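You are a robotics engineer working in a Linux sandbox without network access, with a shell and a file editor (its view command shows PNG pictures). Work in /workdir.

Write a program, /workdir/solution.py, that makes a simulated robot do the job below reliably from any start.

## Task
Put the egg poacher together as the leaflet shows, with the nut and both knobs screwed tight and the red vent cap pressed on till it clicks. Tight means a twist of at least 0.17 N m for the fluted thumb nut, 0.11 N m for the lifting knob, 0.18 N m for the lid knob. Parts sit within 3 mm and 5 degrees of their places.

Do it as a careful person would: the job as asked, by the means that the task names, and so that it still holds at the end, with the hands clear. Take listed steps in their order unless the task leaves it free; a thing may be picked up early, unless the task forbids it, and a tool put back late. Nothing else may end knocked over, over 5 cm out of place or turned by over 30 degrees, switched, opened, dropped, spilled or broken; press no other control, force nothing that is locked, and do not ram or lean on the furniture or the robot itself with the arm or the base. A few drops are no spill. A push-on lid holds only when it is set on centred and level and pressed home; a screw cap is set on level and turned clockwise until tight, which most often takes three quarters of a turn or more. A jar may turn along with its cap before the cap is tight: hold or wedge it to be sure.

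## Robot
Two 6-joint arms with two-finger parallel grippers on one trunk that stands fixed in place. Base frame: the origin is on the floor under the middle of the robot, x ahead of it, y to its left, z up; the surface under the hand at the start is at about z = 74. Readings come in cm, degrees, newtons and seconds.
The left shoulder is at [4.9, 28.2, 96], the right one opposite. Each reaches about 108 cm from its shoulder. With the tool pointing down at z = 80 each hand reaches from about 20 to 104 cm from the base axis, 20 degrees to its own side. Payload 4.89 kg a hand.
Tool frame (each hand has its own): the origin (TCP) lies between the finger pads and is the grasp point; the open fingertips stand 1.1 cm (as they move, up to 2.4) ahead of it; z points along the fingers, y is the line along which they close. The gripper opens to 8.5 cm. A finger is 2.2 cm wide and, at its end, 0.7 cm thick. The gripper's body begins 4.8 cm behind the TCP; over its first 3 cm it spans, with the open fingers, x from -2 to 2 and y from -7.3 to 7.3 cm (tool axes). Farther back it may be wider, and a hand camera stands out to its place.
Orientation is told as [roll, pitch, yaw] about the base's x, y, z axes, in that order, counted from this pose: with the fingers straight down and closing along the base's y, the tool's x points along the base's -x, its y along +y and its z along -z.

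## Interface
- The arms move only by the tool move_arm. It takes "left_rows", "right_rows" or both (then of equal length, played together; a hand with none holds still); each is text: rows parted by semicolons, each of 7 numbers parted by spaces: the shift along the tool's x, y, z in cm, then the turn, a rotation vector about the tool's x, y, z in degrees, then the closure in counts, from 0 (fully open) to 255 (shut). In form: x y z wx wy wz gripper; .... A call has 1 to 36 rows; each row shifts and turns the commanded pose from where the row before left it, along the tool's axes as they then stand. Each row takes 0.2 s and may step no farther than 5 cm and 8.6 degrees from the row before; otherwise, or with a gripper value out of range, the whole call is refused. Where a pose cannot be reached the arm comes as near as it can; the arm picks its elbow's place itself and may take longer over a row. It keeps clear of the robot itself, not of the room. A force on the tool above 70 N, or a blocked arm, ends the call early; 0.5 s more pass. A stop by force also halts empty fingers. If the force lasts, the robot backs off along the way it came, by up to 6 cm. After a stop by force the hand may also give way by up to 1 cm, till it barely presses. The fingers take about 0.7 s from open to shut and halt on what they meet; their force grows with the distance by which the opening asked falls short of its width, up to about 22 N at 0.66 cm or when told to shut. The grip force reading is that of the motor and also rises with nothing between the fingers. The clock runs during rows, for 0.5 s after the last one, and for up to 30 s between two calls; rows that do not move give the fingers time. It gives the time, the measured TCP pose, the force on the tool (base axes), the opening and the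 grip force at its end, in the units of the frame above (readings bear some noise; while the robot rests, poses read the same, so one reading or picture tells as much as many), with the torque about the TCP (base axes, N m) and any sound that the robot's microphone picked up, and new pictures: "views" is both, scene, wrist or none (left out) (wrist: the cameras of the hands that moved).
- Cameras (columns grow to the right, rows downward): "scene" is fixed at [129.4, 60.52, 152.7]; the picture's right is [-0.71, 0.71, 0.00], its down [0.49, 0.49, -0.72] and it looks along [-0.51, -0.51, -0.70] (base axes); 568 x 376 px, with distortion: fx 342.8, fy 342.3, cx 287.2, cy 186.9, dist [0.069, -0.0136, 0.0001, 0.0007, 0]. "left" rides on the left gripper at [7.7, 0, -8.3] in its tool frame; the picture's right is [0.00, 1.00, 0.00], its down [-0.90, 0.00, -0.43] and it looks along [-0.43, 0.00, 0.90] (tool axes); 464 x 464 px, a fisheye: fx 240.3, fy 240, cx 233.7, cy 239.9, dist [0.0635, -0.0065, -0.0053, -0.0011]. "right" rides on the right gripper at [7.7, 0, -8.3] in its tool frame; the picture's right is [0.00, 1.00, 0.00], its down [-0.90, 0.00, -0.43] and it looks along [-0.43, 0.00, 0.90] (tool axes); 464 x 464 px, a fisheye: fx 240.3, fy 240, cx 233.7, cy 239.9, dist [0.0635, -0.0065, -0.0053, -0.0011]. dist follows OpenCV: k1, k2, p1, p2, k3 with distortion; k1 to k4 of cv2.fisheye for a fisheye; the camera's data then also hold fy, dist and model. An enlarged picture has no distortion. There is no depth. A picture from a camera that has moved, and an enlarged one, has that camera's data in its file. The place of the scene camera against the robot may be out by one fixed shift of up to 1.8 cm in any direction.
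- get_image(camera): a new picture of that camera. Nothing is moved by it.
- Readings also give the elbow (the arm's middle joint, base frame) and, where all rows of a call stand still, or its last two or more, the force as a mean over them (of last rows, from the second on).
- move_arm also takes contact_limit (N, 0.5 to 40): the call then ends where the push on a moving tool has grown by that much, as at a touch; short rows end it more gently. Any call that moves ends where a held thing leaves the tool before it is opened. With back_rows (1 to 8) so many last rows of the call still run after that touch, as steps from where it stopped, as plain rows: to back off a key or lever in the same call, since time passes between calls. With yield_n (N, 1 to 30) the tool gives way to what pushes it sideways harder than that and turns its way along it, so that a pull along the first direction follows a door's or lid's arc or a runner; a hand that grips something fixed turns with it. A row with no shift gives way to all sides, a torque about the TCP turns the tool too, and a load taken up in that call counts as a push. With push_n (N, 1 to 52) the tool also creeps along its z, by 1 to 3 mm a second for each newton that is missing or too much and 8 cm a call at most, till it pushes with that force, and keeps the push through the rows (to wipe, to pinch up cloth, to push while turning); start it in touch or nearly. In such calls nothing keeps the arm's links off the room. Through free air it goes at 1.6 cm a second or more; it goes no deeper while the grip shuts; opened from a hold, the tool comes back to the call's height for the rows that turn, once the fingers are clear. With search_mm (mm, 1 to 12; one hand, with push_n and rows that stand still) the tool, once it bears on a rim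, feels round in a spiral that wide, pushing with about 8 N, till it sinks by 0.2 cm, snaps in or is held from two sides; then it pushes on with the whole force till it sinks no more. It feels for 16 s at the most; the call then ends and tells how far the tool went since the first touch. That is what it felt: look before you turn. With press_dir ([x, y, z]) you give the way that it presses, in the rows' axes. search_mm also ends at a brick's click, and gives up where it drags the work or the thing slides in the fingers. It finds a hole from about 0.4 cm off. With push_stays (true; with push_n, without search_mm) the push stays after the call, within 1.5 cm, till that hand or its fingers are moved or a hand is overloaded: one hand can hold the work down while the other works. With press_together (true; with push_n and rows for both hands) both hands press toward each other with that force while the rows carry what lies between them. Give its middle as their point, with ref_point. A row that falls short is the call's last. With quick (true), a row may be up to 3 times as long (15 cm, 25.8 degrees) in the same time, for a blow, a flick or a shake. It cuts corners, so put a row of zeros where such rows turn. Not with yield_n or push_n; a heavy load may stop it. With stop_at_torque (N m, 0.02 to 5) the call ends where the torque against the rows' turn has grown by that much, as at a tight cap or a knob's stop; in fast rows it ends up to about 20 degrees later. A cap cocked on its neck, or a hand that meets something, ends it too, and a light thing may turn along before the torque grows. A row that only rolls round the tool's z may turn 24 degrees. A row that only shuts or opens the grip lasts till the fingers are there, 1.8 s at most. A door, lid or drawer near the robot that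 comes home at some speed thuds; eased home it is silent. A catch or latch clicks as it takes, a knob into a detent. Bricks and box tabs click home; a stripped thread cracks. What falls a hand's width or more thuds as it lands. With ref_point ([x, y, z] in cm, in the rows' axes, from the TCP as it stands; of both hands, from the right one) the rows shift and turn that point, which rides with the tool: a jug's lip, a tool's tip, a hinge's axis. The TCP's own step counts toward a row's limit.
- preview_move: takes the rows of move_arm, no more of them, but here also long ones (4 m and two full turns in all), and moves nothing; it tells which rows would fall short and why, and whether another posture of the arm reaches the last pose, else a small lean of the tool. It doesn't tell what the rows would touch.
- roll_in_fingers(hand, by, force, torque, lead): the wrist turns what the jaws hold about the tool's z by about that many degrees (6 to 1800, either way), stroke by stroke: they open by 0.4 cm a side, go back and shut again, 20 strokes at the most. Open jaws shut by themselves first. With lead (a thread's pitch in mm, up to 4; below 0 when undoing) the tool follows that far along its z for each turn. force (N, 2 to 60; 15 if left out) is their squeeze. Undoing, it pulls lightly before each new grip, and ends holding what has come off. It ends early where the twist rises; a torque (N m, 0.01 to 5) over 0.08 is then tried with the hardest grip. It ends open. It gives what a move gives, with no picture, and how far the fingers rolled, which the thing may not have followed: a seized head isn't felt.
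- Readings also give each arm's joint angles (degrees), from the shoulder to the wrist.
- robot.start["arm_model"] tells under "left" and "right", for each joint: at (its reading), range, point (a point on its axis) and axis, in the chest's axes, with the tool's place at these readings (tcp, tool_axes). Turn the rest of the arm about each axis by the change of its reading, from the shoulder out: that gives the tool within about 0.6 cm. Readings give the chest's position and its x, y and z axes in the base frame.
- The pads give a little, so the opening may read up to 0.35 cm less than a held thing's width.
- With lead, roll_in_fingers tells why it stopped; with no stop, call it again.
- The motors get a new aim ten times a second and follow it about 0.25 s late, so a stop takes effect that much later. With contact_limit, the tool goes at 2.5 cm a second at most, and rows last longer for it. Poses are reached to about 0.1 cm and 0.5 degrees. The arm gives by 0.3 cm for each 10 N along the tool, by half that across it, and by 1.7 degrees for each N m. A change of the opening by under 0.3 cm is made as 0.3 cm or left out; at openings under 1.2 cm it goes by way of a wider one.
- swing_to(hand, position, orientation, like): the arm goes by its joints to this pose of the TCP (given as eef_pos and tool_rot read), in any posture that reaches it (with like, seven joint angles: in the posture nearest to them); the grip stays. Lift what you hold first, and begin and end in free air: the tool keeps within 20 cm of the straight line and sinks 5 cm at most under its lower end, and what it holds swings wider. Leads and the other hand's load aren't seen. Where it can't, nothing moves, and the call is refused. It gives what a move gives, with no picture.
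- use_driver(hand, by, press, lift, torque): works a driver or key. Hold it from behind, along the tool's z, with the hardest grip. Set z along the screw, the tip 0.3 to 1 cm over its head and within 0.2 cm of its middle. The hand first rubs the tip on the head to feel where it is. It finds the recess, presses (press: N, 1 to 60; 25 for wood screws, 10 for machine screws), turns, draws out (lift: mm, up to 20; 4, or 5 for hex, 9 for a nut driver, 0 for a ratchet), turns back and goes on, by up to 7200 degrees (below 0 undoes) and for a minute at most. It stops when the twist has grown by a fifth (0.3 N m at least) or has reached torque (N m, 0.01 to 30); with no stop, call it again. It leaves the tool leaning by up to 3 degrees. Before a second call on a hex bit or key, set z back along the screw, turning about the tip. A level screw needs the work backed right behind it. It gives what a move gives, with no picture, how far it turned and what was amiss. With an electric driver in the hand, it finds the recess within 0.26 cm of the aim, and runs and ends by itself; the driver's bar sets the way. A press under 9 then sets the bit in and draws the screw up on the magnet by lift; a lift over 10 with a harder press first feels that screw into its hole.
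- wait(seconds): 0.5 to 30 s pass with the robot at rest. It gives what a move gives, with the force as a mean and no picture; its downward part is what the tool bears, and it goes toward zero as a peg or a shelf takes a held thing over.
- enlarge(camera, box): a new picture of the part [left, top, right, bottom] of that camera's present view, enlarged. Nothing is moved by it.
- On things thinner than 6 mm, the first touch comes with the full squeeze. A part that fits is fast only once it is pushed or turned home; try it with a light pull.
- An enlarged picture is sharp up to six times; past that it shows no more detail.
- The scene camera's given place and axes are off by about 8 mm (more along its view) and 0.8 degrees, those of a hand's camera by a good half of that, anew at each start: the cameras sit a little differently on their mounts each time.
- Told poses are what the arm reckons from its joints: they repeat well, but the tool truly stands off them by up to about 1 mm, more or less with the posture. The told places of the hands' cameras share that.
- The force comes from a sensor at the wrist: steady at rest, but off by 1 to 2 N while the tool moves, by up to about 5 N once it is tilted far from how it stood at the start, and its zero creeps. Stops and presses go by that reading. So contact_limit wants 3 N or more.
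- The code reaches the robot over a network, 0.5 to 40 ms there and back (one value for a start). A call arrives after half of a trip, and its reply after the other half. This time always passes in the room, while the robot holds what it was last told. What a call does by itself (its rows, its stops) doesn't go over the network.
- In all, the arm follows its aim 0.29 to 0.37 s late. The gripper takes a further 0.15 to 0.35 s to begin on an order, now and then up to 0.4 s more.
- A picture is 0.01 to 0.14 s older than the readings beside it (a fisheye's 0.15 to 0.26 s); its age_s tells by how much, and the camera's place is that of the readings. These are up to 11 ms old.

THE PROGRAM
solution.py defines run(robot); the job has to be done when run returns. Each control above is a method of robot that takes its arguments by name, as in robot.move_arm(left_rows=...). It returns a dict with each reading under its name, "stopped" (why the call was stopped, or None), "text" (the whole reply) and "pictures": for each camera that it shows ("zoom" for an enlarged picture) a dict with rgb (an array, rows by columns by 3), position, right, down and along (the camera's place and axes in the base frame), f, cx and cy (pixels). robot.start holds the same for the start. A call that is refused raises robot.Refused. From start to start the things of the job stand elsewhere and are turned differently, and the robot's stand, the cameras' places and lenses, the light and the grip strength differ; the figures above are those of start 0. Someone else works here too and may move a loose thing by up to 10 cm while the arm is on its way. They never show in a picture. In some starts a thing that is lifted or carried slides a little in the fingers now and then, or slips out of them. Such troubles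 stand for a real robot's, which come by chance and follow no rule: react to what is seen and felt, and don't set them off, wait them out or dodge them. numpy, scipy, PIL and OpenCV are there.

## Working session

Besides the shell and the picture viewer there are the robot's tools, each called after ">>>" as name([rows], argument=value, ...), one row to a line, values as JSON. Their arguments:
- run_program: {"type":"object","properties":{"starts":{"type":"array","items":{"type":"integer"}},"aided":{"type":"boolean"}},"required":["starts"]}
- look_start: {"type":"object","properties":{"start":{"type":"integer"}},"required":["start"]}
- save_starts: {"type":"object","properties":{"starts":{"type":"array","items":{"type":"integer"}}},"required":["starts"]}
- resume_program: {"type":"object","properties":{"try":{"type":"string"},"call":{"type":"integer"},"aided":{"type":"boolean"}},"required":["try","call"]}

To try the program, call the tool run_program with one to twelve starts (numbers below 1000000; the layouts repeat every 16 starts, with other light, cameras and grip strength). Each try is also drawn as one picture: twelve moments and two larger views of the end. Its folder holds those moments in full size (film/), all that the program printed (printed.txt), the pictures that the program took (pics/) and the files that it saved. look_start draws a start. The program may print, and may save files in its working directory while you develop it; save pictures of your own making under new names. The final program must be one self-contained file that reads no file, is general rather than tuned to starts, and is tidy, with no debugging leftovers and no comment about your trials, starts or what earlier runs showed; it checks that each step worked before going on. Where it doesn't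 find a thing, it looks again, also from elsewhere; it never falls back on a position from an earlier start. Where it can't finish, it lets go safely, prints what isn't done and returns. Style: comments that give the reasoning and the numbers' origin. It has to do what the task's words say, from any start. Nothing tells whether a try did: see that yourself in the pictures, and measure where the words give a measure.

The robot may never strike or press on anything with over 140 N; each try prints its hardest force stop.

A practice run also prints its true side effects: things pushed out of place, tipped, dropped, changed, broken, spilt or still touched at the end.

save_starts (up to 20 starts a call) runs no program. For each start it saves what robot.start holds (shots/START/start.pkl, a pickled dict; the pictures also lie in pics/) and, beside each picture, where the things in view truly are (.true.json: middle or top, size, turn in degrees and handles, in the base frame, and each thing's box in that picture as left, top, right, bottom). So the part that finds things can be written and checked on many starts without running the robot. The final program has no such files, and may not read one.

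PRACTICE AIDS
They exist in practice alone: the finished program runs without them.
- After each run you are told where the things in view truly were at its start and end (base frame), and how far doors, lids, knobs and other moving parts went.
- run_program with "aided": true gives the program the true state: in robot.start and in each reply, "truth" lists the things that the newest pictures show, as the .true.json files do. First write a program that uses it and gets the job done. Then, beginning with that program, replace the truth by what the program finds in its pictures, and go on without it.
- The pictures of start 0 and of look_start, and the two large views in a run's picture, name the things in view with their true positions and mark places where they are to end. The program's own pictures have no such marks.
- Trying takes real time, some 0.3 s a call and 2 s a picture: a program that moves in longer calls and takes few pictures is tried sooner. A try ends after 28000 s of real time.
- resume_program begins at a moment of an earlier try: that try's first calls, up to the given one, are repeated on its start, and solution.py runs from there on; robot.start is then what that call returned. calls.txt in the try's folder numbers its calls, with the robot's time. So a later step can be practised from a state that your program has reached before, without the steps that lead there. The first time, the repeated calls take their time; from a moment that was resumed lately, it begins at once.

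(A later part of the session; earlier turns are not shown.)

```bash
cd /workdir && wc -l src/* && cat src/80_job*
```

```text
    21 src/00_head.py
    79 src/10_geom.py
   153 src/20_shape.py
   284 src/25_parts.py
   255 src/30_view.py
   200 src/35_find.py
   110 src/40_arm.py
   163 src/45_hand.py
   397 src/50_plan.py
   412 src/60_work.py
   190 src/70_fit.py
   481 src/80_job.py
  2745 total
# ----------------------------------------------------------------------------
# The job
# ----------------------------------------------------------------------------

# The stud's radius, height over the seat and pitch (cm) are measured; tight (N m) is the task's. The
# trivet and the lid would turn along, so they are pressed down (N) while the thread runs and as it tightens.
Thread = namedtuple("Thread", "radius height pitch tight running_push tightening_push")
# seats are poses in the frame of the part named by on. The part is brought in
# rise cm above its seat and can first touch entry cm above it. It is in if it
# comes to rest between the heights rests: one that is well past its entry slides
# home by itself, and one that goes deeper has caught and swung in the fingers.
Step = namedtuple("Step", "kind on seats rise entry rests thread", defaults=[(-0.35, 0.55), None])


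def any_turn(x, z):
    return [level(x, 0, z, a) for a in ALL_ROUND]


CUP_STEP = Step(CUP, PLATE, [level(0, 0, -2.3, a) @ shift(HOLE_RING) for a in HOLES], 8.0, 3.2)
STEPS = [
    Step(HANDLE, PAN, [HANDLE_SEAT], 4.5, 2.4),
    Step(NUT, PAN, any_turn(13.6, 6.2), 3.5, 0.8, (0.4, 1.0), Thread(0.3, 0.8, 0.11, 0.17, 2, 2)),
    Step(TRIVET, PAN, [level(0, 0, 0.4, a) for a in (0, 120, 240)], 8.5, 6.7),
    Step(PLATE, TRIVET, [level(0, 0, 3.25, a) for a in (0, 90, 180, 270)], 5.5, 3.4),
    Step(LIFTING_KNOB, PLATE, any_turn(0, 1.85), 4.0, 0.8, (0.4, 1.0), Thread(0.395, 0.7, 0.12, 0.11, 8, 18)),
    CUP_STEP, CUP_STEP, CUP_STEP, CUP_STEP,
    Step(LID, PAN, [level(0, 0, 6.3, VENT)], 4.0, 0.9, (-0.35, 0.25)),
    Step(GUARD, LID, any_turn(0, 4.82), 5.0, 2.1),
    Step(LID_KNOB, LID, any_turn(0, 6.02), 4.0, 0.9, (0.3, 1.0), Thread(0.39, 0.88, 0.12, 0.18, 11, 24)),
    Step(CAP, LID, any_turn(6.0, 3.02), 4.0, 1.1, (-0.2, 0.45)),
]
STEP_OF = {step.kind: step for step in STEPS}
SEATED = 0.25            # cm; the task allows 0.3
MOST_SLIDE = 0.45        # cm; a part that has slid farther is set down and taken anew
MOST_SHIFT, MOST_TURN = 0.15, 2.5        # half of what the task allows
SIDE_STEP = 0.12         # cm; about what a chamfer makes up for
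SIDE_STEPS = [(0, 0), (0, 0), (1, 0), (-1, 0), (0, 1), (0, -1), (0, 0), (1, 1), (-1, -1), (1, -1), (-1, 1)]
LEAST_TURNS = 2          # half of what the shortest thread takes
ROLL_A_ROW = 20          # degrees; 24 are allowed
HARD_GRIP = 3.0          # the cost from which a grip is so strained that the part is better swept nearer
ATTEMPTS = 14           # at one step, counting its checks
TABLE = 74.0             # the stated height; the survey measures it


class Fitter(Handler):
    def place_of(self, kind):
        """Where a part sits in the finished poacher."""
        step = STEP_OF.get(kind)
        return self.place_of(step.on) @ step.seats[0] if step else self.the(PAN).pose

    def goal_of(self, step):
        poses = self.place_of(step.on) @ np.array(step.seats)
        taken = [rider.pose for rider in self.the(step.on).riders if rider.kind is step.kind]
        free = np.array([pose for pose in poses if all(flat_gap(pose, other) > 2 for other in taken)])
        return Goal(free, raised(free, step.rise), [g for g in step.kind.grips if g.fits], step.thread is not None)

    def shut_in(self, kind):
        """The loose parts that this one, in its place, would touch or make hard to grip."""
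        later = self.supposing([p for p in self.parts if p.kind is not kind] + [Part(kind, self.place_of(kind))])
        for part in self.parts:
            if part.loose and part.kind is not kind:
                apart = later.the(kind).distance(apply(part.pose, part.kind.shape.corners)).min()
                if apart < 1.5 or (apart < 15 and later.ease(part) > max(2.5, self.ease(part) + 0.3)):
                    yield part

    def aside(self, part):
        return self.detour(part, part.pose, self.goal_of(STEP_OF[part.kind]))

    def next_move(self, parts, goal):
        """The next move that brings one of parts toward the goal: the part to move,
        the move, and whether it ends at the goal."""
        moves = [(part, move, True) for part in parts if (move := self.direct(part, part.pose, goal))]
        moves = moves or [(part, move, False) for part in parts if (move := self.detour(part, part.pose, goal))]
        if moves:
            return min(moves, key=lambda option: option[1].cost)
        for other in sorted(self.parts, key=lambda other: flat_gap(other.pose, parts[0].pose)):
            if other.loose and other is not parts[0] and flat_gap(other.pose, parts[0].pose) < 30:
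                without = self.supposing([part for part in self.parts if part is not other])
                if without.ease(parts[0]) < np.inf and (move := self.aside(other)):
                    return other, move, False
        return parts[0], self.stand(parts[0], self.takes(parts[0])), False

    def fetch(self, kind, goal):
        """Takes a part with a grip that suits the goal; gives the hand and the pose to go to."""
        for _ in range(8):
            self.put_right()
            part, move, final = self.next_move([part for part in self.parts if part.kind is kind and part.loose], goal)
            self.take(part, move)
            if final:
                return move.hand, move.goal
            self.put_down(move.hand, move.goal)
        raise Trouble(f"the {kind.name} could not be brought within reach")

    def make_room(self, kind):
        """Moves away the loose parts that this one would shut in."""
        for part in list(self.shut_in(kind)):
            if move := self.aside(part):
                self.take(part, move)
                self.put_down(move.hand, move.goal)

    def sweep_in(self):
        """While the handle is still loose, pushes into reach with it what lies too far off."""
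        for part in self.parts:
            while (part.loose and part.kind not in (HANDLE, TRIVET) and part.swept < 3
                   and self.ease_alone(part, part.pose) > HARD_GRIP and (goal := self.sweeps(part))):
                part.swept += 1
                hand, start = self.fetch(HANDLE, goal)
                stroke = goal.entries[self.goal_costs(hand, hand.part, hand.grip, goal).argmin()] @ inv(start)
                self.touch_down(hand, start)
                # It glides just over the table, so as to catch even a flat part.
                hand.line(raised(hand.pose, 0.12 - GIVE[2] * hand.push), still=1)
                hand.line(stroke @ hand.aim, 0.4, contact_limit=2 * TOUCH)
                part.pose, part.lost = stroke @ part.pose, True
                hand.line(shift(*-0.15 * stroke[:3, 3]) @ raised(hand.aim, 0.3), 0.5)
                hand.line(hand.aim @ shift(z=-BACK_OFF))
                self.park(hand, False)
                self.put_right()

    def look_pose(self, hand, kind, hover):
        """From where the hand sees the seat. The handle hides the pins below it and
        the lid the whole pan, so these two are held to one side."""
        if kind is HANDLE:
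            poses = np.array([hover @ shift(y=y) for y in (5, -5)])
        elif kind is LID:
            axis = level(*self.the(PAN).pose[:3, 3])
            aside = shift(*(-10 * hover[:3, 0] * [1, 1, 0] + 8 * UP)) @ hover
            poses = np.array([axis @ turn(z=a) @ inv(axis) @ aside for a in sorted(range(-180, 180, 30), key=abs)])
        else:
            return hover
        costs = self.pose_costs(hand, poses, hand.opening, [hand.part], self.load_of(hand))
        return poses[np.argmin(costs + 0.15 * np.arange(len(poses)))]

    def find_stud(self, hand, thread, seat):
        """A thread must be met within 0.15 cm, so the seat is corrected by a close-up of its stud alone."""
        shape = Shape([stud(thread.radius, 0, thread.height)], floor=-1)
        views = [hand.close_up(apply(seat, shape.corners))]
        for span in (0.45, 1.0):     # the wider the search, the more other edges may pass for the stud
            found, share = fit(shape, views, search(shape, views, [seat], span, 0.03), np.eye(6, 2) * 0.1, (3, 2.5))
            if share > 0.5:
                return found
        return seat

    def insert(self, hand, step, seat):
        """Lines the held part up with its seat by sight, and lowers it in; what catches is tried again."""
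        part, kind, base = hand.part, step.kind, self.the(step.on)
        for _ in range(6):
            self.travel(hand, self.look_pose(hand, kind, raised(base.pose @ seat @ hand.hold, step.rise)))
            if self.see_hold(hand) > MOST_SLIDE:
                raise Trouble(f"the {kind.name} has slid in the fingers")
            before = base.pose
            focus = (base.pose @ seat)[:3, 3] + min(step.entry, 2.4) * UP
            self.measure(hand, base, 1.0, 0, None if step.thread or step.on is PAN else focus)
            if kind is LID:      # the bit of rim in view only shows that the pan is still there
                base.move(before)
            goal = self.find_stud(hand, step.thread, base.pose @ seat) if step.thread else base.pose @ seat
            goal = shift(*part.allowance) @ goal
            if kind in (HANDLE, LID):
                self.travel(hand, raised(goal @ hand.hold, step.rise))
            left = self.lower(hand, goal, step.entry + 0.4)
            if step.rests[0] < left < step.rests[1]:
                part.join(base, seat if kind is CUP else step.seats[0])
                if not step.thread or self.start_thread(hand, step.thread):
                    return
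                part.part_from_base()
                hand.tare = None
            self.allow_for_catch(hand)
            hand.line(raised(hand.pose, step.rise - left), 0.5)
        self.doubt_pan()
        raise Trouble(f"the {kind.name} does not go in")

    def allow_for_catch(self, hand):
        """A wall or a chamfer pushes the hand the way that the part should go. Without
        such a push, the next tries go once more by sight and then a little to each side."""
        part, pushed = hand.part, np.zeros(2) if hand.tare is None else (hand.force - hand.tare)[:2]
        part.catches += 1
        if np.linalg.norm(pushed) > 1.3 and np.linalg.norm(part.allowance) < 2.5 * SIDE_STEP:
            part.allowance = part.allowance + SIDE_STEP * pushed / np.linalg.norm(pushed)
        else:
            part.allowance = SIDE_STEP * np.array(SIDE_STEPS[part.catches % len(SIDE_STEPS)])

    def free_roll(self, hand, way):
        """How far the wrist can roll from here, clockwise (way 1) or back (-1)."""
        angles = np.arange(5, 340, 5)
        poses = np.array([hand.aim @ turn(z=way * a) for a in angles])
        q, ok = hand.arm.solve(poses)
        # Where the arm has little room already, it is enough not to lose any.
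        room = self.arm_room(hand, q, hand.grip.opening, [hand.part])
        ok &= room > min(LEAST_ROOM, room[0] - 0.1)
        return 5 * int(np.argmin(np.r_[ok, False]))

    def regrip(self, hand, tool):
        """Opens, rolls back as far as the wrist can by whole flats, and shuts again about tool."""
        period = hand.part.kind.period or 5
        unloaded = raised(hand.aim, GIVE[2] * hand.push)
        hand.play([unloaded])
        hand.move_fingers(hand.grip.opening)
        hand.tare = None
        angle = self.free_roll(hand, -1) // period * period
        rows = math.ceil(angle / ROLL_A_ROW)
        hand.play([hand.aim @ turn(z=-angle * k / rows) for k in range(1, rows + 1)], still=1)
        hand.settle(tool_pose(tool, yaw_of(hand.pose)))
        hand.tare, zero = hand.force, hand.torque[2]
        hand.move_fingers(0)
        self.check_hold(hand)
        return zero

    def start_thread(self, hand, thread):
        """Makes the first stroke about the part's own axis, however it lies in the fingers, and gives
        whether the thread has taken. If not, the part would fall off as soon as the fingers open."""
        # The fingers centre it between them; any offset seen that way is the camera's error.
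        hand.hold = hand.hold @ shift(y=inv(hand.hold)[1, 3])
        axis = level(*hand.held_pose[:3, 3])
        first = raised(hand.aim, GIVE[2] * (hand.push - min(thread.running_push, 5)))
        angles = np.arange(8, self.free_roll(hand, 1), 8)
        hand.play([first] + [axis @ level(0, 0, -thread.pitch * a / 360, -a) @ inv(axis) @ first for a in angles],
                  stop_at_torque=0.12)
        hand.part.turns, down = 0, hand.aim
        # A light pull then meets at least the 3.5 N that trivet and plate weigh; a free hand reads up to 1.1 N.
        hand.play([raised(down, GIVE[2] * (hand.push + 7))], still=4)
        self.check_hold(hand)
        taken = hand.push < -2.2
        if taken:
            hand.play([down], still=1)
        return taken

    def screw(self, hand, thread):
        """Runs the held nut or knob down its thread, stroke by stroke, and tightens it."""
        part, lift = hand.part, hand.grip.hold[2, 3]
        x, y, height = hand.held_pose[:3, 3] + lift * UP
        home = (part.base.pose @ part.seat)[2, 3] + lift
        hand.hold = hand.grip.hold
        # Every thread is home within seven turns.
        for _ in range(16):
            zero = self.regrip(hand, (x, y, max(height, home)))
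            pressed = raised(hand.aim, -GIVE[2] * thread.running_push)
            angle = self.free_roll(hand, 1)
            angles = np.linspace(0, angle, math.ceil(angle / ROLL_A_ROW) + 1)
            reply = hand.play([pressed] + [pressed @ level(0, 0, thread.pitch * a / 360, a) for a in angles],
                              stop_at_torque=min(0.65 * thread.tight, 0.09))
            height = hand.pose[2, 3]
            part.turns += angle / 360 * (not reply["stopped"])
            if reply["stopped"] or height < home + 0.05:
                if self.free_roll(hand, 1) < 45:
                    zero = self.regrip(hand, (x, y, max(height, home)))
                if self.tighten(hand, thread, zero, (x, y, max(height, home))):
                    # The hand's height alone may mislead, since the pads creep up on the part.
                    if part.turns < LEAST_TURNS and height > home + SEATED + 0.1:
                        self.unscrew(hand, thread)
                        raise Trouble(f"the {part.kind.name} was stuck above its seat")
                    part.fast = True
                    return
        raise Trouble(f"the {part.kind.name} does not get tight")

    def unscrew(self, hand, thread):
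        """Turns the held nut or knob back till it comes off."""
        hand.play([raised(hand.aim, GIVE[2] * hand.push)])
        hand.tare = None
        for _ in range(2):
            hand.call("roll_in_fingers", hand=hand.name, by=-1800, lead=-10 * thread.pitch, force=30)
            if hand.opening < hand.grip.width + 0.3:
                hand.part.part_from_base()
                hand.line(raised(hand.pose, 3), 0.5)
                return

    def tighten(self, hand, thread, zero, tool):
        """Turns on by small steps, reading the twist at rest, till it is well over
        the task's figure: the reading is uncertain by 0.03 N m."""
        aim = raised(hand.aim, GIVE[2] * (hand.push - thread.tightening_push))
        twists = []
        for angle in range(0, 42, 3):
            hand.play([aim @ turn(z=angle)], still=2)
            twists.append(hand.torque[2] - zero)
            if twists[-1] > thread.tight + 0.06:
                return True
        if hand.part.kind is NUT and max(twists) > 0.1:
            return self.wring(hand, thread, tool)
        return max(twists) > thread.tight + 0.035

    def wring(self, hand, thread, tool):
        """On the smooth nut a weak grip slips little above the task's figure. But the nut creeps on
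        under the slipping fingers, by about 1 degree or 0.01 N m for each 300 degrees of theirs.
        The pads relax as soon as the wrist halts, so only the higher readings tell the twist."""
        twists = []
        for _ in range(10):
            zero = self.regrip(hand, tool)
            aim = hand.aim
            for angle in range(15, self.free_roll(hand, 1) + 1, 15):
                hand.play([aim @ turn(z=angle)])
                twists.append(hand.torque[2] - zero)
                crept = 0.01 * 15 * len(twists) / 300
                if len(twists) >= 10 and np.percentile(twists, 80) + crept > thread.tight + 0.04:
                    return True
        return False

    def press_cap(self, cap):
        """Presses the cap home with the shut fingertips, harder by steps, till it snaps on."""
        tip = cap.pose[:3, 3] + (tip_ahead(0) + CAP.shape.corners[:, 2].max()) * UP
        tools = np.array([tool_pose(tip, yaw) for yaw in ALL_ROUND])
        options = [(cost + gap(hand.pose, tool)[1] / 200 + flat_gap(hand.pose, tool) / 50, hand, tool)
                   for hand in self.hands for cost, tool in zip(self.pose_costs(hand, tools, 0, [cap]), tools)]
        _, hand, tool = min(options, key=lambda option: option[0])
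        self.travel(hand, raised(tool, 4), 0)
        hand.settle(raised(tool, 1.8))
        hand.tare, hand.heard = hand.force, ""
        hand.line(raised(tool, -0.2), 0.1, contact_limit=TOUCH)
        # Push fits take up to 45 N, so a cap that bears more without a sound is on already.
        for _ in range(10):
            cap.fast = "snap" in hand.heard or "click" in hand.heard or hand.push > 48
            if cap.fast or hand.pose[2, 3] < tool[2, 3] - 0.6:
                break
            hand.line(raised(hand.aim, -GIVE[2] * min(10, 53 - hand.push)), 0.1, still=2)
        cap.fast &= abs(hand.pose[2, 3] - tool[2, 3]) < SEATED + 0.1
        hand.line(raised(hand.pose, 4), 0.4)
        hand.tare = None

    def install(self, step):
        """Brings a part to its place and leaves it there."""
        if step.kind is HANDLE:
            self.sweep_in()
        if step.kind in (HANDLE, LID):
            self.make_room(step.kind)
        hand, place = self.fetch(step.kind, self.goal_of(step))
        part, base, seat = hand.part, self.the(step.on), inv(self.place_of(step.on)) @ place
        base.recount_turn(self.place_of(step.on))
        try:
            self.insert(hand, step, seat)
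        except Trouble:
            # A trivet dropped over the pan may land in its place, where a search could hardly tell it from the floor.
            if step.kind is TRIVET and part.lost and flat_gap(part.pose, place) < 12:
                part.pose, part.lost = base.pose @ seat, False
                part.join(base, step.seats[0])
            raise
        if step.thread:
            self.screw(hand, step.thread)
        self.leave_seated(hand)

    def leave_seated(self, hand):
        part = hand.part
        self.let_go(hand, raised(hand.pose, BACK_OFF))
        part.pose = part.base.pose @ part.seat

    def finish(self, part):
        """Makes sure that a part sits as it should, and puts right what doesn't."""
        thread = STEP_OF[part.kind].thread
        for _ in range(5):
            correction = self.inspect(part)
            if thread and not part.fast:
                hand, grip = self.best_grip(part, part.pose[None], True)
                self.seize(part, hand, grip)
                hand.tare = hand.force
                self.screw(hand, thread)
                self.leave_seated(hand)
            elif part.kind is CAP and not part.fast:
                self.press_cap(part)
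            elif correction:
                self.adjust(part, correction)
            else:
                part.checked = True
                return
        raise Trouble(f"the {part.kind.name} does not sit as it should")

    def tell_quarter(self, hand, plate):
        """The plate looks alike after a quarter turn, but the trivet that the knob has
        clamped to it doesn't. Its arms show through the holes till the cups are in."""
        views = self.views_of(hand, plate.base, 1.0)
        plate.recount_turn(max((plate.pose @ turn(z=angle) for angle in range(0, 360, 90)),
                               key=lambda pose: fit(TRIVET.shape, views, pose @ inv(plate.seat), 0.3 * UPRIGHT)[1]))

    def see_seated(self, hand, part):
        """Measures a fitted part and what it sits on; gives whether it is there."""
        kind, base, pan = part.kind, part.base, self.the(PAN)
        if self.the(LID).loose:
            self.measure(hand, pan, 1.0)
        if base is not pan:
            self.measure(hand, base, 1.0, 180 * (kind in (LIFTING_KNOB, LID_KNOB)))
        if kind is LIFTING_KNOB and base.riders == [part]:
            self.tell_quarter(hand, base)
        views = self.views_of(hand, part, 1.0)
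        pose, _ = locate(kind, views, part.pose, 0.8, 180 if STEP_OF[kind].thread or kind is TRIVET else 10,
                         DROOPING if kind is HANDLE else UPRIGHT)
        there = shows(part, views, pose) and flat_gap(pose, base.pose @ part.seat) < 0.6
        if there:
            part.pose = level(*pose[:2, 3], part.pose[2, 3], yaw_of(pose))
        return there or part.fast and kind is not CAP        # a tight thread has been felt, and needs no picture

    def inspect(self, part):
        """Looks at a fitted part from above, if need be from two sides. Gives the shift and turn that
        would set it straight, or None if it is. With a knob that is the part which it holds
        fast: tightening may have turned that along."""
        kind, base = part.kind, part.base
        judged = base if kind in (LIFTING_KNOB, LID_KNOB) else part
        point = judged.middle if kind is HANDLE else np.r_[judged.pose[:2, 3], judged.middle[2]]
        hand = self.go_to_see(point, 20 + judged.kind.shape.radius)
        if not (self.see_seated(hand, part)
                or self.see_seated(self.go_to_see(point, 20 + judged.kind.shape.radius, yaw_of(hand.pose) + 90), part)):
            part.part_from_base()
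            part.lost = True
            raise Trouble(f"the {kind.name} is not in its place")
        if kind is CUP and self.correction(base):      # the cup has turned the plate
            self.the(LIFTING_KNOB).checked = False
        if kind in (TRIVET, PLATE, CUP):
            return self.correction(part, base.pose @ part.seat, kind is TRIVET)
        return self.correction(base) if judged is base else None

    def correction(self, part, place=None, shifts=True):
        """The shift and turn that bring a part to its place, or None if they are small.
        A part that hangs in a hole or on a stud can only be turned. With its knob on, the plate
        turns the trivet along, and the two together fit the leaflet in one way only."""
        place = self.place_of(part.kind) if place is None else place
        off = (place - part.pose)[:2, 3] * shifts
        angle = wrap(yaw_of(place) - yaw_of(part.pose), 360 if part.riders else part.kind.period)
        return (off, angle) if abs(angle) > MOST_TURN or np.linalg.norm(off) > MOST_SHIFT else None

    def adjust(self, part, correction):
        """Grips a seated part, lifts it a little with what hangs on it, and sets it straight."""
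        off, angle = correction
        shares = np.linspace(0, 1, math.ceil(abs(angle) / 15) + 2)
        poses = np.array([shift(*off * k) @ part.pose @ turn(z=angle * k) for k in shares])
        hand, grip = self.best_grip(part, poses)
        tools = poses @ grip.hold
        self.travel(hand, tools[0] @ shift(z=-BACK_OFF), grip.opening)
        self.grasp(hand, part, grip, tools[0])
        lifted = raised(tools, 0.25)
        hand.line(lifted[0], 0.1)
        hand.play([pose for a, b in zip(lifted, lifted[1:]) for pose in straight(a, b, 0.1, 5)], still=1)
        hand.line(tools[-1], 0.1, still=1, contact_limit=TOUCH + 2)
        hand.move_fingers(grip.opening)
        hand.line(raised(hand.pose, BACK_OFF), 0.8)
        judged = part.base if STEP_OF[part.kind].thread else part
        judged.move(poses[-1] @ inv(part.pose) @ judged.pose)

    def to_do(self):
        """The leaflet's steps whose parts have not been seen to sit as they should, each with its part if it is on."""
        joined, steps = [part for part in self.parts if part.base], []
        for step in STEPS:
            part = next((part for part in joined if part.kind is step.kind), None)
            joined = [other for other in joined if other is not part]
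            steps += [(step, part)] * (part is None or not part.checked)
        return steps

    def assemble(self):
        """Works through the leaflet; after any trouble it takes up the first open step again."""
        attempts, fewest = 0, len(STEPS)
        while steps := self.to_do():
            if len(steps) < fewest:
                attempts, fewest = 0, len(steps)
            (step, part), attempts = steps[0], attempts + 1
            if attempts > ATTEMPTS:
                raise Trouble(f"the {step.kind.name} could not be fitted")
            try:
                self.put_right()
                if part and part.base:
                    self.finish(part)
                else:
                    self.install(step)
            except SETBACKS as trouble:
                print(f"Trying again, since {trouble}.")

    def clear_hands(self):
        """Lets go of what is still held, and takes the hands away."""
        for hand in self.hands:
            try:
                self.empty(hand)
                self.rest(hand)
            except Trouble:
                hand.line(hand.aim @ shift(z=-2 * BACK_OFF), contact_limit=2 * TOUCH)


def run(robot):
    fitter = Fitter([Hand(robot, name) for name in ("left", "right")], TABLE)
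    try:
        try:
            fitter.survey()
        except SETBACKS as trouble:
            print(f"Looking over the table again, since {trouble}.")
            fitter.survey()
        fitter.assemble()
        print("The egg poacher is put together.")
    except SETBACKS as trouble:
        print(f"Stopped, since {trouble}. Not done:", ", ".join(step.kind.name for step, _ in fitter.to_do()))
    fitter.clear_hands()
```

```bash
cd /workdir && cat src/45_hand.py src/60_work.py
```

```text
# ----------------------------------------------------------------------------
# Driving one hand
# ----------------------------------------------------------------------------

ROWS_A_CALL = 36
SHUT = 255
TOUCH = 4.0              # N; the force reading is off by up to 2 N in motion
SHARPEST_BOX = 78        # px; an enlarged picture is sharp up to six times
LEAST_FIELD = 8.0        # cm; a closer view shows more detail than the shapes have
GIVE = np.array([0.015, 0.015, 0.03])    # cm per N across and along an upright tool, as stated


class Trouble(Exception):
    """A step did not work; it may be tried again."""


# A blank or blocked picture leaves a fit nothing to work on, which numpy and OpenCV tell by their own errors.
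SETBACKS = (Trouble, ValueError, IndexError, cv2.error)


def straight(start, goal, step, step_angle=6.0):
    """Evenly spaced poses on the straight line from start (left out) to goal."""
    six = six_of(inv(start) @ goal)
    count = math.ceil(max(np.linalg.norm(six[:3]) / step, np.linalg.norm(six[3:]) / step_angle, 1))
    return [start @ nudge(six * k / count) for k in range(1, count + 1)]


def paced(poses, pace):
    """Picks one pose a row from a finely drawn way: at most pace cm and twice
    as many degrees apart, and slow at ends and bends, where the arm's lag
    would cut the corner."""
    fine = np.array(poses[:1].tolist() + [p for a, b in zip(poses, poses[1:]) for p in straight(a, b, 0.25, 0.5)])
    steps = np.array([six_of(inv(a) @ b) for a, b in zip(fine, fine[1:])])
    length = np.maximum(np.linalg.norm(steps[:, :3], axis=1), np.linalg.norm(steps[:, 3:], axis=1) / 2) + 1e-9
    at = np.r_[0, np.cumsum(length)]
    heading = np.diff(fine[:, :3, 3], axis=0) / length[:, None]
    bends = np.r_[0, at[1:-1][np.linalg.norm(np.diff(heading, axis=0), axis=1) > 0.4], at[-1]]
    picked, k = [], 0
    while k < len(fine) - 1:
        stride = min(pace, 0.7 + 0.45 * abs(bends - at[k]).min())
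        k = max(k + 1, np.searchsorted(at, at[k] + stride, "right") - 1)
        picked.append(fine[k])
    return picked


class Hand:
    """An arm with its gripper and camera, and their latest readings."""

    def __init__(self, robot, name):
        self.robot, self.name = robot, name
        chest = shift(*robot.start["chest position"])
        chest[:3, :3] = np.transpose(robot.start["chest axes"])
        self.arm = Arm(robot.start["arm_model"][name], chest)
        self.read(robot.start)
        self.aim = self.pose         # the commanded pose, from which rows count
        self.first_view = View(robot.start["pictures"][name])
        self.camera = inv(self.pose) @ self.first_view.told
        self.mount = np.eye(4)       # the camera's error, once it is measured
        self.closure = 0
        self.part = self.grip = None
        self.hold = None             # the tool's pose in the held part's frame, as last seen
        self.taken = None            # that pose as it was taken, what a free fit then got wrong, and its share
        self.tare = None             # the free force reading, while the hand works in touch
        self.heard = ""

    def read(self, reply):
        def get(key):
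            return np.array(reply[f"{self.name}_{key}"], float)

        self.pose = shift(*get("eef_pos"))
        self.pose[:3, :3] = Rotation.from_euler("xyz", get("tool_rot"), degrees=True).as_matrix() @ TOOL_DOWN[:3, :3]
        self.opening = float(get("opening"))
        self.force, self.torque = get("contact_force"), get("wrist_torque")

    def call(self, control, **arguments):
        try:
            reply = getattr(self.robot, control)(**arguments)
        except self.robot.Refused as refusal:
            self.aim = self.pose
            raise Trouble(f"a move was refused: {refusal}")
        # After a slip the fingers need a moment to shut and show it.
        self.read(self.robot.wait(seconds=1) if "left the tool" in reply["text"] else reply)
        self.heard += reply["text"]
        if "leant on" in reply["text"]:
            self.arm.spare += 0.7
            reply["stopped"] = reply["stopped"] or "the arm touched something"
        bent = np.zeros(3) if self.tare is None else GIVE * (self.force - self.tare)
        # The arm lands within about 0.05 cm and 0.3 degrees of its aim, by chance;
        # chasing that would double it. A larger difference is no chance.
        off = six_of(inv(self.aim) @ shift(*-bent) @ self.pose)
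        lost = bool(reply["stopped"]) or control != "move_arm"
        shares = [1.0 if lost or np.linalg.norm(v) > most else 0.25 for v, most in ((off[:3], 0.11), (off[3:], 0.5))]
        self.aim = self.aim @ nudge(off * np.repeat(shares, 3))
        return reply

    @property
    def posture(self):
        return self.arm.solve(self.pose)[0]

    @property
    def push(self):
        """How hard the hand presses down."""
        return 0.0 if self.tare is None else self.force[2] - self.tare[2]

    @property
    def held_pose(self):
        return self.pose @ inv(self.hold)

    def play(self, poses, still=0, closures=None, **options):
        """One row for each pose, then some that stand still. Gives the last reply."""
        poses = list(poses) or [self.aim]
        poses += poses[-1:] * still
        closures = closures or [self.closure] * len(poses)
        for first in range(0, len(poses), ROWS_A_CALL):
            rows = []
            for pose, closure in zip(poses[first:first + ROWS_A_CALL], closures[first:]):
                rows.append(" ".join(f"{v:.4f}" for v in six_of(inv(self.aim) @ pose)) + f" {closure}")
                self.aim = pose
            reply = self.call("move_arm", **{f"{self.name}_rows": ";".join(rows)}, **options)
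            if reply["stopped"]:
                break
        return reply

    def line(self, goal, step=1.0, **options):
        return self.play(straight(self.aim, goal, step, min(6.0, 4 * step)), **options)

    def settle(self, goal, step=0.6):
        """Goes straight to a pose near by, as exactly as the arm can."""
        for _ in range(3):
            if self.line(goal, step, still=1)["stopped"]:
                raise Trouble("the hand met something")
            far, angle = gap(self.pose, goal)
            if far < 0.11 and angle < 0.5:
                return

    def set_closure(self, opening):
        self.closure = int(np.clip(round(SHUT * (1 - opening / FULL_OPENING)), 0, SHUT))

    def move_fingers(self, opening):
        """They begin up to 0.75 s late and need 0.7 s for their whole way."""
        self.set_closure(opening)
        return self.play([self.aim], still=4)

    def blinds(self):
        return [(solid, self.pose) for solid in hand_solids(round(self.opening, 1))]

    def picture(self):
        return View(self.robot.get_image(camera=self.name)["pictures"][self.name], self.mount, self.blinds())

    def close_up(self, points, margin=0.5):
        """An enlarged picture of these points, with margin cm around them."""
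        view = copy.copy(self.first_view)
        view.pose = self.pose @ self.camera @ self.mount
        size = view.rgb.shape[0]
        uv = np.clip(view.pixels(points), 0, size)
        low, high = uv.min(0), uv.max(0)
        pixel = view.pixel_size(points.mean(0))
        side = int(np.clip(max(*(high - low + 2 * margin / pixel), LEAST_FIELD / pixel), SHARPEST_BOX, 0.8 * size))
        left, top = (int(v) for v in np.clip((low + high - side) / 2, 0, size - side))
        reply = self.robot.enlarge(camera=self.name, box=[left, top, left + side, top + side])
        return View(reply["pictures"]["zoom"], self.mount, self.blinds())


# ----------------------------------------------------------------------------
# Moving about, and finding out where things are
# ----------------------------------------------------------------------------

# TCP places (x, y to the hand's own side, height over the table) that together
# show all that the arms reach; the later ones are for a second look.
LOOKOUTS = [(60, 12, 36), (84, 12, 32), (84, 42, 32), (58, 45, 34)]
MORE_LOOKOUTS = [(45, 30, 38), (72, 28, 33), (72, 0, 34), (72, 58, 33), (90, 28, 31), (42, 55, 36)]
LEAST_SCORE = 0.55       # a part in plain view scores over 0.7 by its colours
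LEAST_SHARE = 0.42       # and shows edges along over half its outline; a wrong one seldom 0.4
SURE_SHARE = 0.58        # and hardly ever this much
FAINT = 0.2              # the score of the faintest patch that is worth a look, and of a mere guess

Finding = namedtuple("Finding", "merit part hand view")
Clue = namedtuple("Clue", "score middle span")
Hint = namedtuple("Hint", "merit pose view floor")


def shows(part, views, pose):
    """The share of the part's outline that the pictures show at this pose, or 0 if it is too small. More is
    asked of a coloured part that stands free, which has edges all round, and of the loose handle, half of
    whose outline fits any straight edge."""
    plain = part.kind in HUE_OF and not part.fallen or part.kind is HANDLE and part.loose
    share = evidence(part.look.shape, views, pose)[1]
    return share if share > (SURE_SHARE if plain else LEAST_SHARE) else 0


def all_round(kind, pose):
    """The corners of a pan whose bracket may lie anywhere around it."""
    return np.vstack([apply(pose @ turn(z=a), kind.shape.corners) for a in range(0, 360, 45)])


def alike(kind, other):
    """Whether two different kinds are so near in size that one may be taken for the other."""
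    return kind is not other and 2 / 3 < kind.shape.radius / other.shape.radius < 3 / 2


def best_choice(findings):
    """The findings that best fill the leaflet's list without standing on one another. A lid
    may pass for a better pan than the pan itself, so each is also tried as the first choice."""
    clashes = {(a.part, b.part) for a in findings for b in findings if a is b or a.part.covers(b.part.middle)}

    def taking(order):
        chosen = []
        for finding in order:
            part, others = finding.part, [other.part for other in chosen]
            if (sum(other.kind is part.kind for other in others) < COUNTS[part.kind]
                    and not any((part, other) in clashes or (other, part) in clashes for other in others)):
                chosen.append(finding)
        return chosen

    order, best = sorted(findings, key=lambda finding: -finding.merit), []
    for first in order:
        best = max(best, taking([first] + best + order), key=lambda chosen: sum(f.merit for f in chosen))
    return best


class Surveyor(Planner):
    def rest_pose(self, hand):
        """Out to its own side and high, where it hides nothing and leaves the other hand the table."""
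        return tool_pose((48, math.copysign(58, hand.arm.shoulder[1]), self.table + 38), 0)

    def load_of(self, hand):
        if not hand.part:
            return None
        balls = hand.part.kind.balls.copy()
        balls[:, :3] = apply(inv(hand.hold), balls[:, :3])
        return balls

    def check_hold(self, hand):
        """The fingers shut further if the part has left them."""
        part = hand.part
        if part and hand.opening < 0.6 * hand.grip.width:
            if part.base:
                part.part_from_base()
            part.pose = hand.held_pose
            part.pose = shift(*part.middle[:2], self.table) @ shift(*-part.kind.shape.middle[:2])
            part.lost, hand.part, hand.tare = True, None, None
            if flat_gap(part.pose, self.the(PAN).pose) < 20 and self.the(LID).loose:      # it may have struck the cups
                for other in self.parts:
                    other.checked &= other.kind is not CUP
            raise Trouble(f"the {part.kind.name} has slipped out of the fingers")

    def rest(self, hand):
        if gap(hand.pose, self.rest_pose(hand))[0] > 3:
            self.drive(hand, self.rest_pose(hand), hand.opening)

    def travel(self, hand, goal, opening=None):
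        """Brings a hand to goal by a free way; the other one makes room first."""
        for other in self.hands:
            if other is not hand:
                self.rest(other)
        self.drive(hand, goal, hand.opening if opening is None else opening)

    def drive(self, hand, goal, opening):
        way = self.way(hand, hand.pose, goal, max(opening, hand.opening), [hand.part], self.load_of(hand))
        if way is None:
            raise Trouble("there is no free way")
        if not hand.part:
            hand.set_closure(opening)
        hand.tare = None
        reply = hand.play(paced(way, 3.0 if hand.part else 4.0), still=2)
        self.check_hold(hand)
        if reply["stopped"]:
            raise Trouble(f"the {hand.name} arm was stopped: {reply['stopped']}")

    def viewpoint(self, hand, point, yaw, lean, distance):
        """The tool's pose that has point in the middle of the picture."""
        pose = tool_pose((0, 0, 0), yaw, lean)
        camera = pose @ hand.camera
        return shift(*(point - distance * camera[:3, 2] - camera[:3, 3])) @ pose

    def heading_to(self, hand, point):
        return math.degrees(math.atan2(*(point - hand.arm.shoulder)[1::-1]))

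    def go_to_see(self, point, distance, heading=None, lean=0, part=None):
        """Brings a camera about that far from point, as nearly as it can with this heading
        (else its arm's) and lean, and so that nothing hides the part. Gives its hand."""
        options = []
        for hand in self.hands:
            first = self.heading_to(hand, point) if heading is None else heading
            angles = list(itertools.product(range(-150, 181, 30), (0, -12, 12, 24)))
            poses = np.array([self.viewpoint(hand, point, first + a, b, distance) for a, b in angles])
            costs = self.pose_costs(hand, poses, FULL_OPENING, [part])
            costs += [abs(a) / 150 + abs(b - lean) / 30 for a, b in angles]
            if part:
                sights = point + np.linspace(0.1, 0.7, 30)[:, None] * ((poses @ hand.camera)[:, None, :3, 3] - point)
                costs += np.maximum(1 - self.room(sights, 0, [part]), 0)
            options += [(cost + flat_gap(hand.pose, pose) / 100, hand, pose)
                        for cost, pose in zip(costs, poses) if np.isfinite(cost)]
        if not options:
            raise Trouble("no camera can be brought there")
        _, hand, pose = min(options, key=lambda option: option[0])
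        self.travel(hand, pose, FULL_OPENING)
        return hand

    def lookouts(self, places):
        """Visits these lookouts with each hand, as far as it can."""
        for hand in self.hands:
            for x, y, height in places:
                pose = tool_pose((x, math.copysign(y, hand.arm.shoulder[1]), self.table + height), 0)
                if np.isfinite(self.pose_costs(hand, pose[None], FULL_OPENING)[0]):
                    self.travel(hand, pose, FULL_OPENING)
                    yield hand

    def on_table(self, view, pose):
        """The pose moved along the line of sight till it stands on the table."""
        way = pose[:3, 3] - view.pose[:3, 3]
< truncated lines 312-324 >
...        pose, share = identify(kind, close, pose)
                if share > LEAST_SHARE:
                    findings.append(Finding(score * share, Part(kind, self.on_table(close, pose)), hand, close))
        return findings

    def survey(self):
        """Finds every part and the leaflet, and calibrates both hand cameras."""
        self.parts = [Part(UNSEEN, shift(z=self.table))]
        views, findings, chosen = [], [], []
        for places in (LOOKOUTS, MORE_LOOKOUTS):
            for hand in self.lookouts(places):
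                views.append(hand.picture())
                findings += self.scan(hand, views[-1], COUNTS, [f.part for f in findings if f.merit > 0.6])
            chosen = best_choice(findings)
            missing = [kind.name for kind, count in COUNTS.items() if sum(c.part.kind is kind for c in chosen) < count]
            if not missing:
                break
        else:
            raise Trouble(f"the {' and the '.join(missing)} could not be found")
        self.parts = [Part(LEAFLET, find_leaflet(views, self.table))] + [finding.part for finding in chosen]

        self.table = float(np.mean([self.calibrate(hand) for hand in self.hands[::-1]]))
        for view in views:
            hand = min(self.hands, key=lambda h: np.linalg.norm(view.told[:3, 3] - h.arm.shoulder))
            view.pose = view.told @ hand.mount
        self.the(LEAFLET).pose = find_leaflet(views, self.table)
        for _, part, hand, view in chosen:
            seen = inv(view.pose) @ part.pose
            view.pose = view.told @ hand.mount
            part.pose = self.on_table(view, view.pose @ seen)
        corners = np.vstack([apply(part.pose, part.kind.shape.corners)[:, :2]
                             for part in self.parts if part.kind is not LEAFLET])
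        self.bare = corners[ConvexHull(corners).vertices]
        self.look_at_each()

    def look_at_each(self):
        """From a lookout a small part may be placed 2 cm wrongly, which is too much to tell
        whether it is within reach or in the way. So each one is measured from near by."""
        self.find_pan()
        for part in sorted(self.parts, key=lambda part: part.middle[1]):
            if part.loose:
                with suppress(Trouble):      # it is then looked for
                    self.measure(self.go_to_see(part.middle, 20 + part.kind.shape.radius, part=part), part, 2.0, 180)

    def calibrate(self, hand):
        """Measures how the camera sits on its mount, by looking at one part
        from five sides. Gives the height of the part's foot: the table's."""
        orbit = [(-110, 0, 1.15), (-55, 20, 0.9), (0, -20, 1.1), (55, 15, 0.9), (110, 0, 1.15)]
        tours = []
        for part in self.parts:
            if part.kind in (PLATE, CUP, LID):
                heading, distance = self.heading_to(hand, part.middle), 20 + part.kind.shape.radius
                poses = np.array([self.viewpoint(hand, part.middle, heading + a, lean, distance * k)
                                  for a, lean, k in orbit])
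                costs = self.pose_costs(hand, poses, FULL_OPENING)
                tours.append((np.minimum(costs, 3).sum() + 2 * (part.kind is LID), part, poses[np.isfinite(costs)]))
        for _, part, poses in sorted(tours, key=lambda tour: tour[0]):
            views = []
            for pose in poses:
                self.travel(hand, pose, FULL_OPENING)
                views.append(hand.close_up(apply(part.pose, part.kind.shape.corners), 2.0))
            if len(views) >= 3:
                mount, pose, share = fit_mount(part.kind.shape, views, part.pose)
                if share > 0.7:
                    hand.mount = mount
                    return pose[2, 3]
        raise Trouble(f"the {hand.name} camera could not be calibrated")

    def screens(self, part, eye):
        """The solids of other parts that stand in front of this one, and the share of it that they leave in sight."""
        corners = apply(part.pose, part.look.shape.corners)
        probes, found = corners[::len(corners) // 150 + 1], []
        seen = np.ones(len(probes), bool)
        for other in self.parts:
            if other is not part and not other.astray and other.kind is not part.look.includes:
                back = inv(other.pose)
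                for solid in other.kind.shape.solids:
                    hidden = solid.hides(apply(back, probes), apply(back, eye), 0.3)
                    found += [(solid, other.pose)] * bool(hidden.any())
                    seen &= ~hidden
        return found, seen.mean()

    def views_of(self, hand, part, margin, focus=None):
        """Close-ups of a part and of a spot on it; the parts in front of it become blinds."""
        if hand.part:
            hand.part.pose = hand.held_pose
        views = [hand.close_up(apply(part.pose, patch), margin) for patch in part.look.patches]
        views += [] if focus is None else [hand.close_up(focus[None])]
        screens, _ = self.screens(part, views[0].pose[:3, 3])
        for view in views:
            view.blinds += screens
        return views

    def measure(self, hand, part, span=1.2, sweep=0.0, focus=None):
        """Corrects the pose of a part that stands where it was, or near by."""
        views = self.views_of(hand, part, span, focus)
        pose, _ = locate(part.look, views, part.pose, span, 0 if part.fallen else sweep, on_the_level(part.pose))
        if not shows(part, views, pose):
            part.lost = True
            raise Trouble(f"the {part.kind.name} is not where it was")
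        part.move(pose)

    def searching(self, point):
        """Brings a camera over point from several sides, then over the whole table."""
        for distance, heading in ((32, None), (38, 80), (38, -80)):
            with suppress(Trouble):
                yield self.go_to_see(point, distance, heading)
        yield from self.lookouts(LOOKOUTS + MORE_LOOKOUTS)

    def room_for(self, part, poses):
        """How far a lost part would be from the known ones; below 0 it would sink into them."""
        known = self.supposing([other for other in self.parts if not other.astray])
        return known.room(place_balls(poses, part.kind.balls), part.kind.balls[:, 3])

    def could_rest(self, part, pose):
        """Whether it would neither float nor sink. Bodies are told as solid, so a
        part in a hollow seems to sink by up to half its radius."""
        room, height = self.room_for(part, pose[None])[0], part.kind.shape.lowest(pose) - self.table
        stands = height < 0.8 and (part.kind.girth or abs(wrap(tilt_of(pose), 90)) < 8)      # else it must lean
        return height > -0.5 and room > -0.5 * (1 + part.kind.shape.radius) and bool(stands or room < 0.8)

    def clues(self, view, part, last):
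        """Where a lost part may lie: at patches of its hue that no other part explains, on the table or
        on what stands in front of it. A grey part makes no patch on others, so there it is guessed."""
        kind, pan, clues = part.kind, self.the(PAN), []
        known = [other for other in self.parts if not other.astray
                 and (kind not in HUE_OF or other.kind in (kind, LEAFLET))]
        for score, _, pose in HueMap(view, self.table, known).sightings(kind, 4, True):
            way = view.pose[:3, 3] - pose[:3, 3]
            poses = np.array([shift(*(way * height / way[2])) @ pose for height in np.arange(0, 15, 0.25)])
            free = self.room_for(part, poses) > -0.4
            landings = [poses[0], *poses[1:][free[1:] & ~free[:-1]]]
            clues += [Clue(min(score, 0.6), apply(landing, kind.shape.middle), 2.5)
                      for landing in landings if score > FAINT]
        if kind not in HUE_OF and flat_gap(last, pan.pose) < 30:
            heights = (0.45, 4.0, 7.0) if self.the(LID).loose else (8.5,)       # its floor, the plate, its rim; the lid
            clues += [Clue(FAINT, pan.pose[:3, 3] + (z + kind.shape.middle[2]) * UP, 9.0) for z in heights]
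        return clues + [Clue(FAINT, apply(last, kind.shape.middle), 8.0)] * (not kind.girth)

    def hint(self, hand, part, clue):
        """The pose near a clue that best matches one close-up."""
        kind = part.kind
        part.pose = shift(*clue.middle - kind.shape.middle)
        views = self.views_of(hand, part, clue.span + 2.5)
        floor = part.pose[2, 3] if part.pose[2, 3] < self.table + 1 else None
        starts = guesses(kind, views, clue.middle, clue.span, floor)
        fits = [climb(kind, views, starts[0], 2.0 * (floor is None))] + settled(kind, views, starts, floor)
        # One picture tells little of the distance, so a pose that would float or sink only counts for less.
        if floor is not None and not kind.girth:
            fits = [(pose, share - 0.2 * (not self.could_rest(part, pose))) for pose, share in fits]
        pose, share = max(fits, key=lambda result: result[1])
        # A few edges fit anywhere, so a pose that is mostly hidden counts for less.
        in_view = views[0].unhidden(apply(pose, kind.shape.corners)).mean()
        return Hint(clue.score + share * min(1, 1.5 * in_view), pose, views[0], floor)

    def examine(self, part, hint):
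        """Looks from three sides, slanting enough to show a bore, to tell how a
        part lies. Gives the share of its outline that is seen, or 0 if it isn't there."""
        kind, views, part.pose = part.kind, [hint.view], hint.pose
        first = math.degrees(math.atan2(*(part.middle - hint.view.pose[:3, 3])[1::-1]))
        for heading in (first, first + 120, first - 120):
            hand = self.go_to_see(part.middle, 20 + kind.shape.radius, heading, 24 if kind.girth else 0, part)
            views += self.views_of(hand, part, 3.5)
        pose, _ = climb(kind, views, hint.pose, 3.0 * (hint.floor is None))
        views, middle = views[1:], apply(pose if hint.floor is None else hint.pose, kind.shape.middle)
        starts = guesses(kind, views, middle, 2.5, hint.floor)
        fits = [climb(kind, views, start) for start in starts]
        fits += settled(kind, views, [hint.pose] + starts, hint.floor)
        pose = max([pose] + [found for found, _ in fits],
                   key=lambda pose: (self.could_rest(part, pose), evidence(kind.whole, views, pose)))
        part.fallen = tilt_of(pose) > 5 or pose[2, 3] > self.table + 0.4 or flat_gap(pose, self.the(PAN).pose) < 9
        if part.fallen:
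            part.pose, _ = locate(kind, views, pose, 0.3, 180, ANY_POSE)
        else:
            part.pose, _ = locate(kind, views, level(*pose[:2, 3], self.table, yaw_of(pose)), 0.3, 180)
        part.fallen |= bool(self.uncovering(part))
        return self.could_rest(part, part.pose) * shows(part, views, part.pose)

    def on_the_table(self, point):
        """Whether a point lies near the part of the table that is known, and not on the leaflet's
        pictures. Farther out there may be things in the arms' way that were never looked at."""
        beyond = -cv2.pointPolygonTest(self.bare.astype(np.float32), point[:2], True)
        return beyond < 15 and not self.the(LEAFLET).covers(point)

    def peeks(self, part, last):
        """Under the pan's bracket and handle, a small part shows only to a slanting look from the side."""
        pan = self.the(PAN).pose
        for x, side in itertools.product((13, 21), (90, -90)):
            middle = apply(pan, (x, 0, part.kind.shape.middle[2]))
            if part.kind.girth and math.dist(middle[:2], last[:2, 3]) < 20:
                with suppress(Trouble):
                    yield self.go_to_see(middle, 24, yaw_of(pan) + side, 24, part), [Clue(FAINT, middle, 4.5)]

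    def leads(self, part, last):
        """Brings a camera to one place after another; gives its hand and the clues
        to a lost part that it has in view. No spot comes up more than twice."""
        tried = []
        for count, hand in enumerate(self.searching(part.middle)):
            view = hand.picture()
            clues = [clue for clue in self.clues(view, part, last) if view.inside(view.pixels(clue.middle), 40)
                     and self.on_the_table(clue.middle) and sum(math.dist(clue.middle, old) < 2 for old in tried) < 2]
            tried += [clue.middle for clue in clues]
            yield hand, clues
            if count == 0:
                yield from self.peeks(part, last)

    def find_again(self, part):
        """Looks for a loose part that was moved or has fallen, first at the likeliest and nearest
        spots. A doubtful find is taken only when the whole search has brought no better one."""
        last, finds = part.pose, []
        for hand, clues in self.leads(part, last):
            hints = [self.hint(hand, part, clue) for clue in clues]
            for hint in sorted(hints, key=lambda hint: flat_gap(hint.pose, last) / 100 - hint.merit)[:3]:
                with suppress(Trouble):      # a false hint may lie out of reach
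                    if hint.merit > FAINT + LEAST_SHARE - 0.05 and (share := self.examine(part, hint)):
                        finds.append((share, part.pose, part.fallen))
                        if share > SURE_SHARE:
                            part.lost = False
                            return
            part.pose = last
        if not finds:
            raise Trouble(f"the {part.kind.name} was not found again")
        _, part.pose, part.fallen = max(finds, key=lambda find: find[0])
        part.lost = False

    def find_pan(self):
        """Looks for the pan by its edges, since what is in it changes its colours."""
        pan = self.the(PAN)
        last, look = pan.pose, HANDLED_PAN if pan.riders else PAN      # even a loose handle shows the turn best
        for hand in self.searching(pan.middle):
            pose = search(look.shape, [hand.picture()], [last @ turn(z=a) for a in range(-90, 91, 4)], 12, 0.5, 80)
            pan.move(locate(look, [hand.close_up(all_round(look, pose), 1.5)], pose, 1.5, 180)[0])
            pose, share = locate(pan.look, self.views_of(hand, pan, 1.0), pan.pose, 1.0, 10)
            if share > LEAST_SHARE + 0.1:
                pan.move(pose)
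                for part in self.parts:
                    part.lost &= part.loose
                return
            pan.move(last)
        raise Trouble("the pan was not found")

    def doubt_pan(self):
        """The pan may have been turned, which hardly shows from near by. Once the lid is on, that is seen instead."""
        self.the(PAN).lost |= self.the(LID).loose

    def look_around(self, point):
        """Makes sure of the parts that may have been moved, by up to 10 cm, into the way of a hand at point."""
        for part in self.parts:
            if (part.loose or part.kind is PAN) and not part.lost and part.distance(point[None])[0] < 16:
                with suppress(Trouble):
                    self.measure(self.go_to_see(part.middle, 20 + part.kind.shape.radius, part=part), part, sweep=10)
```

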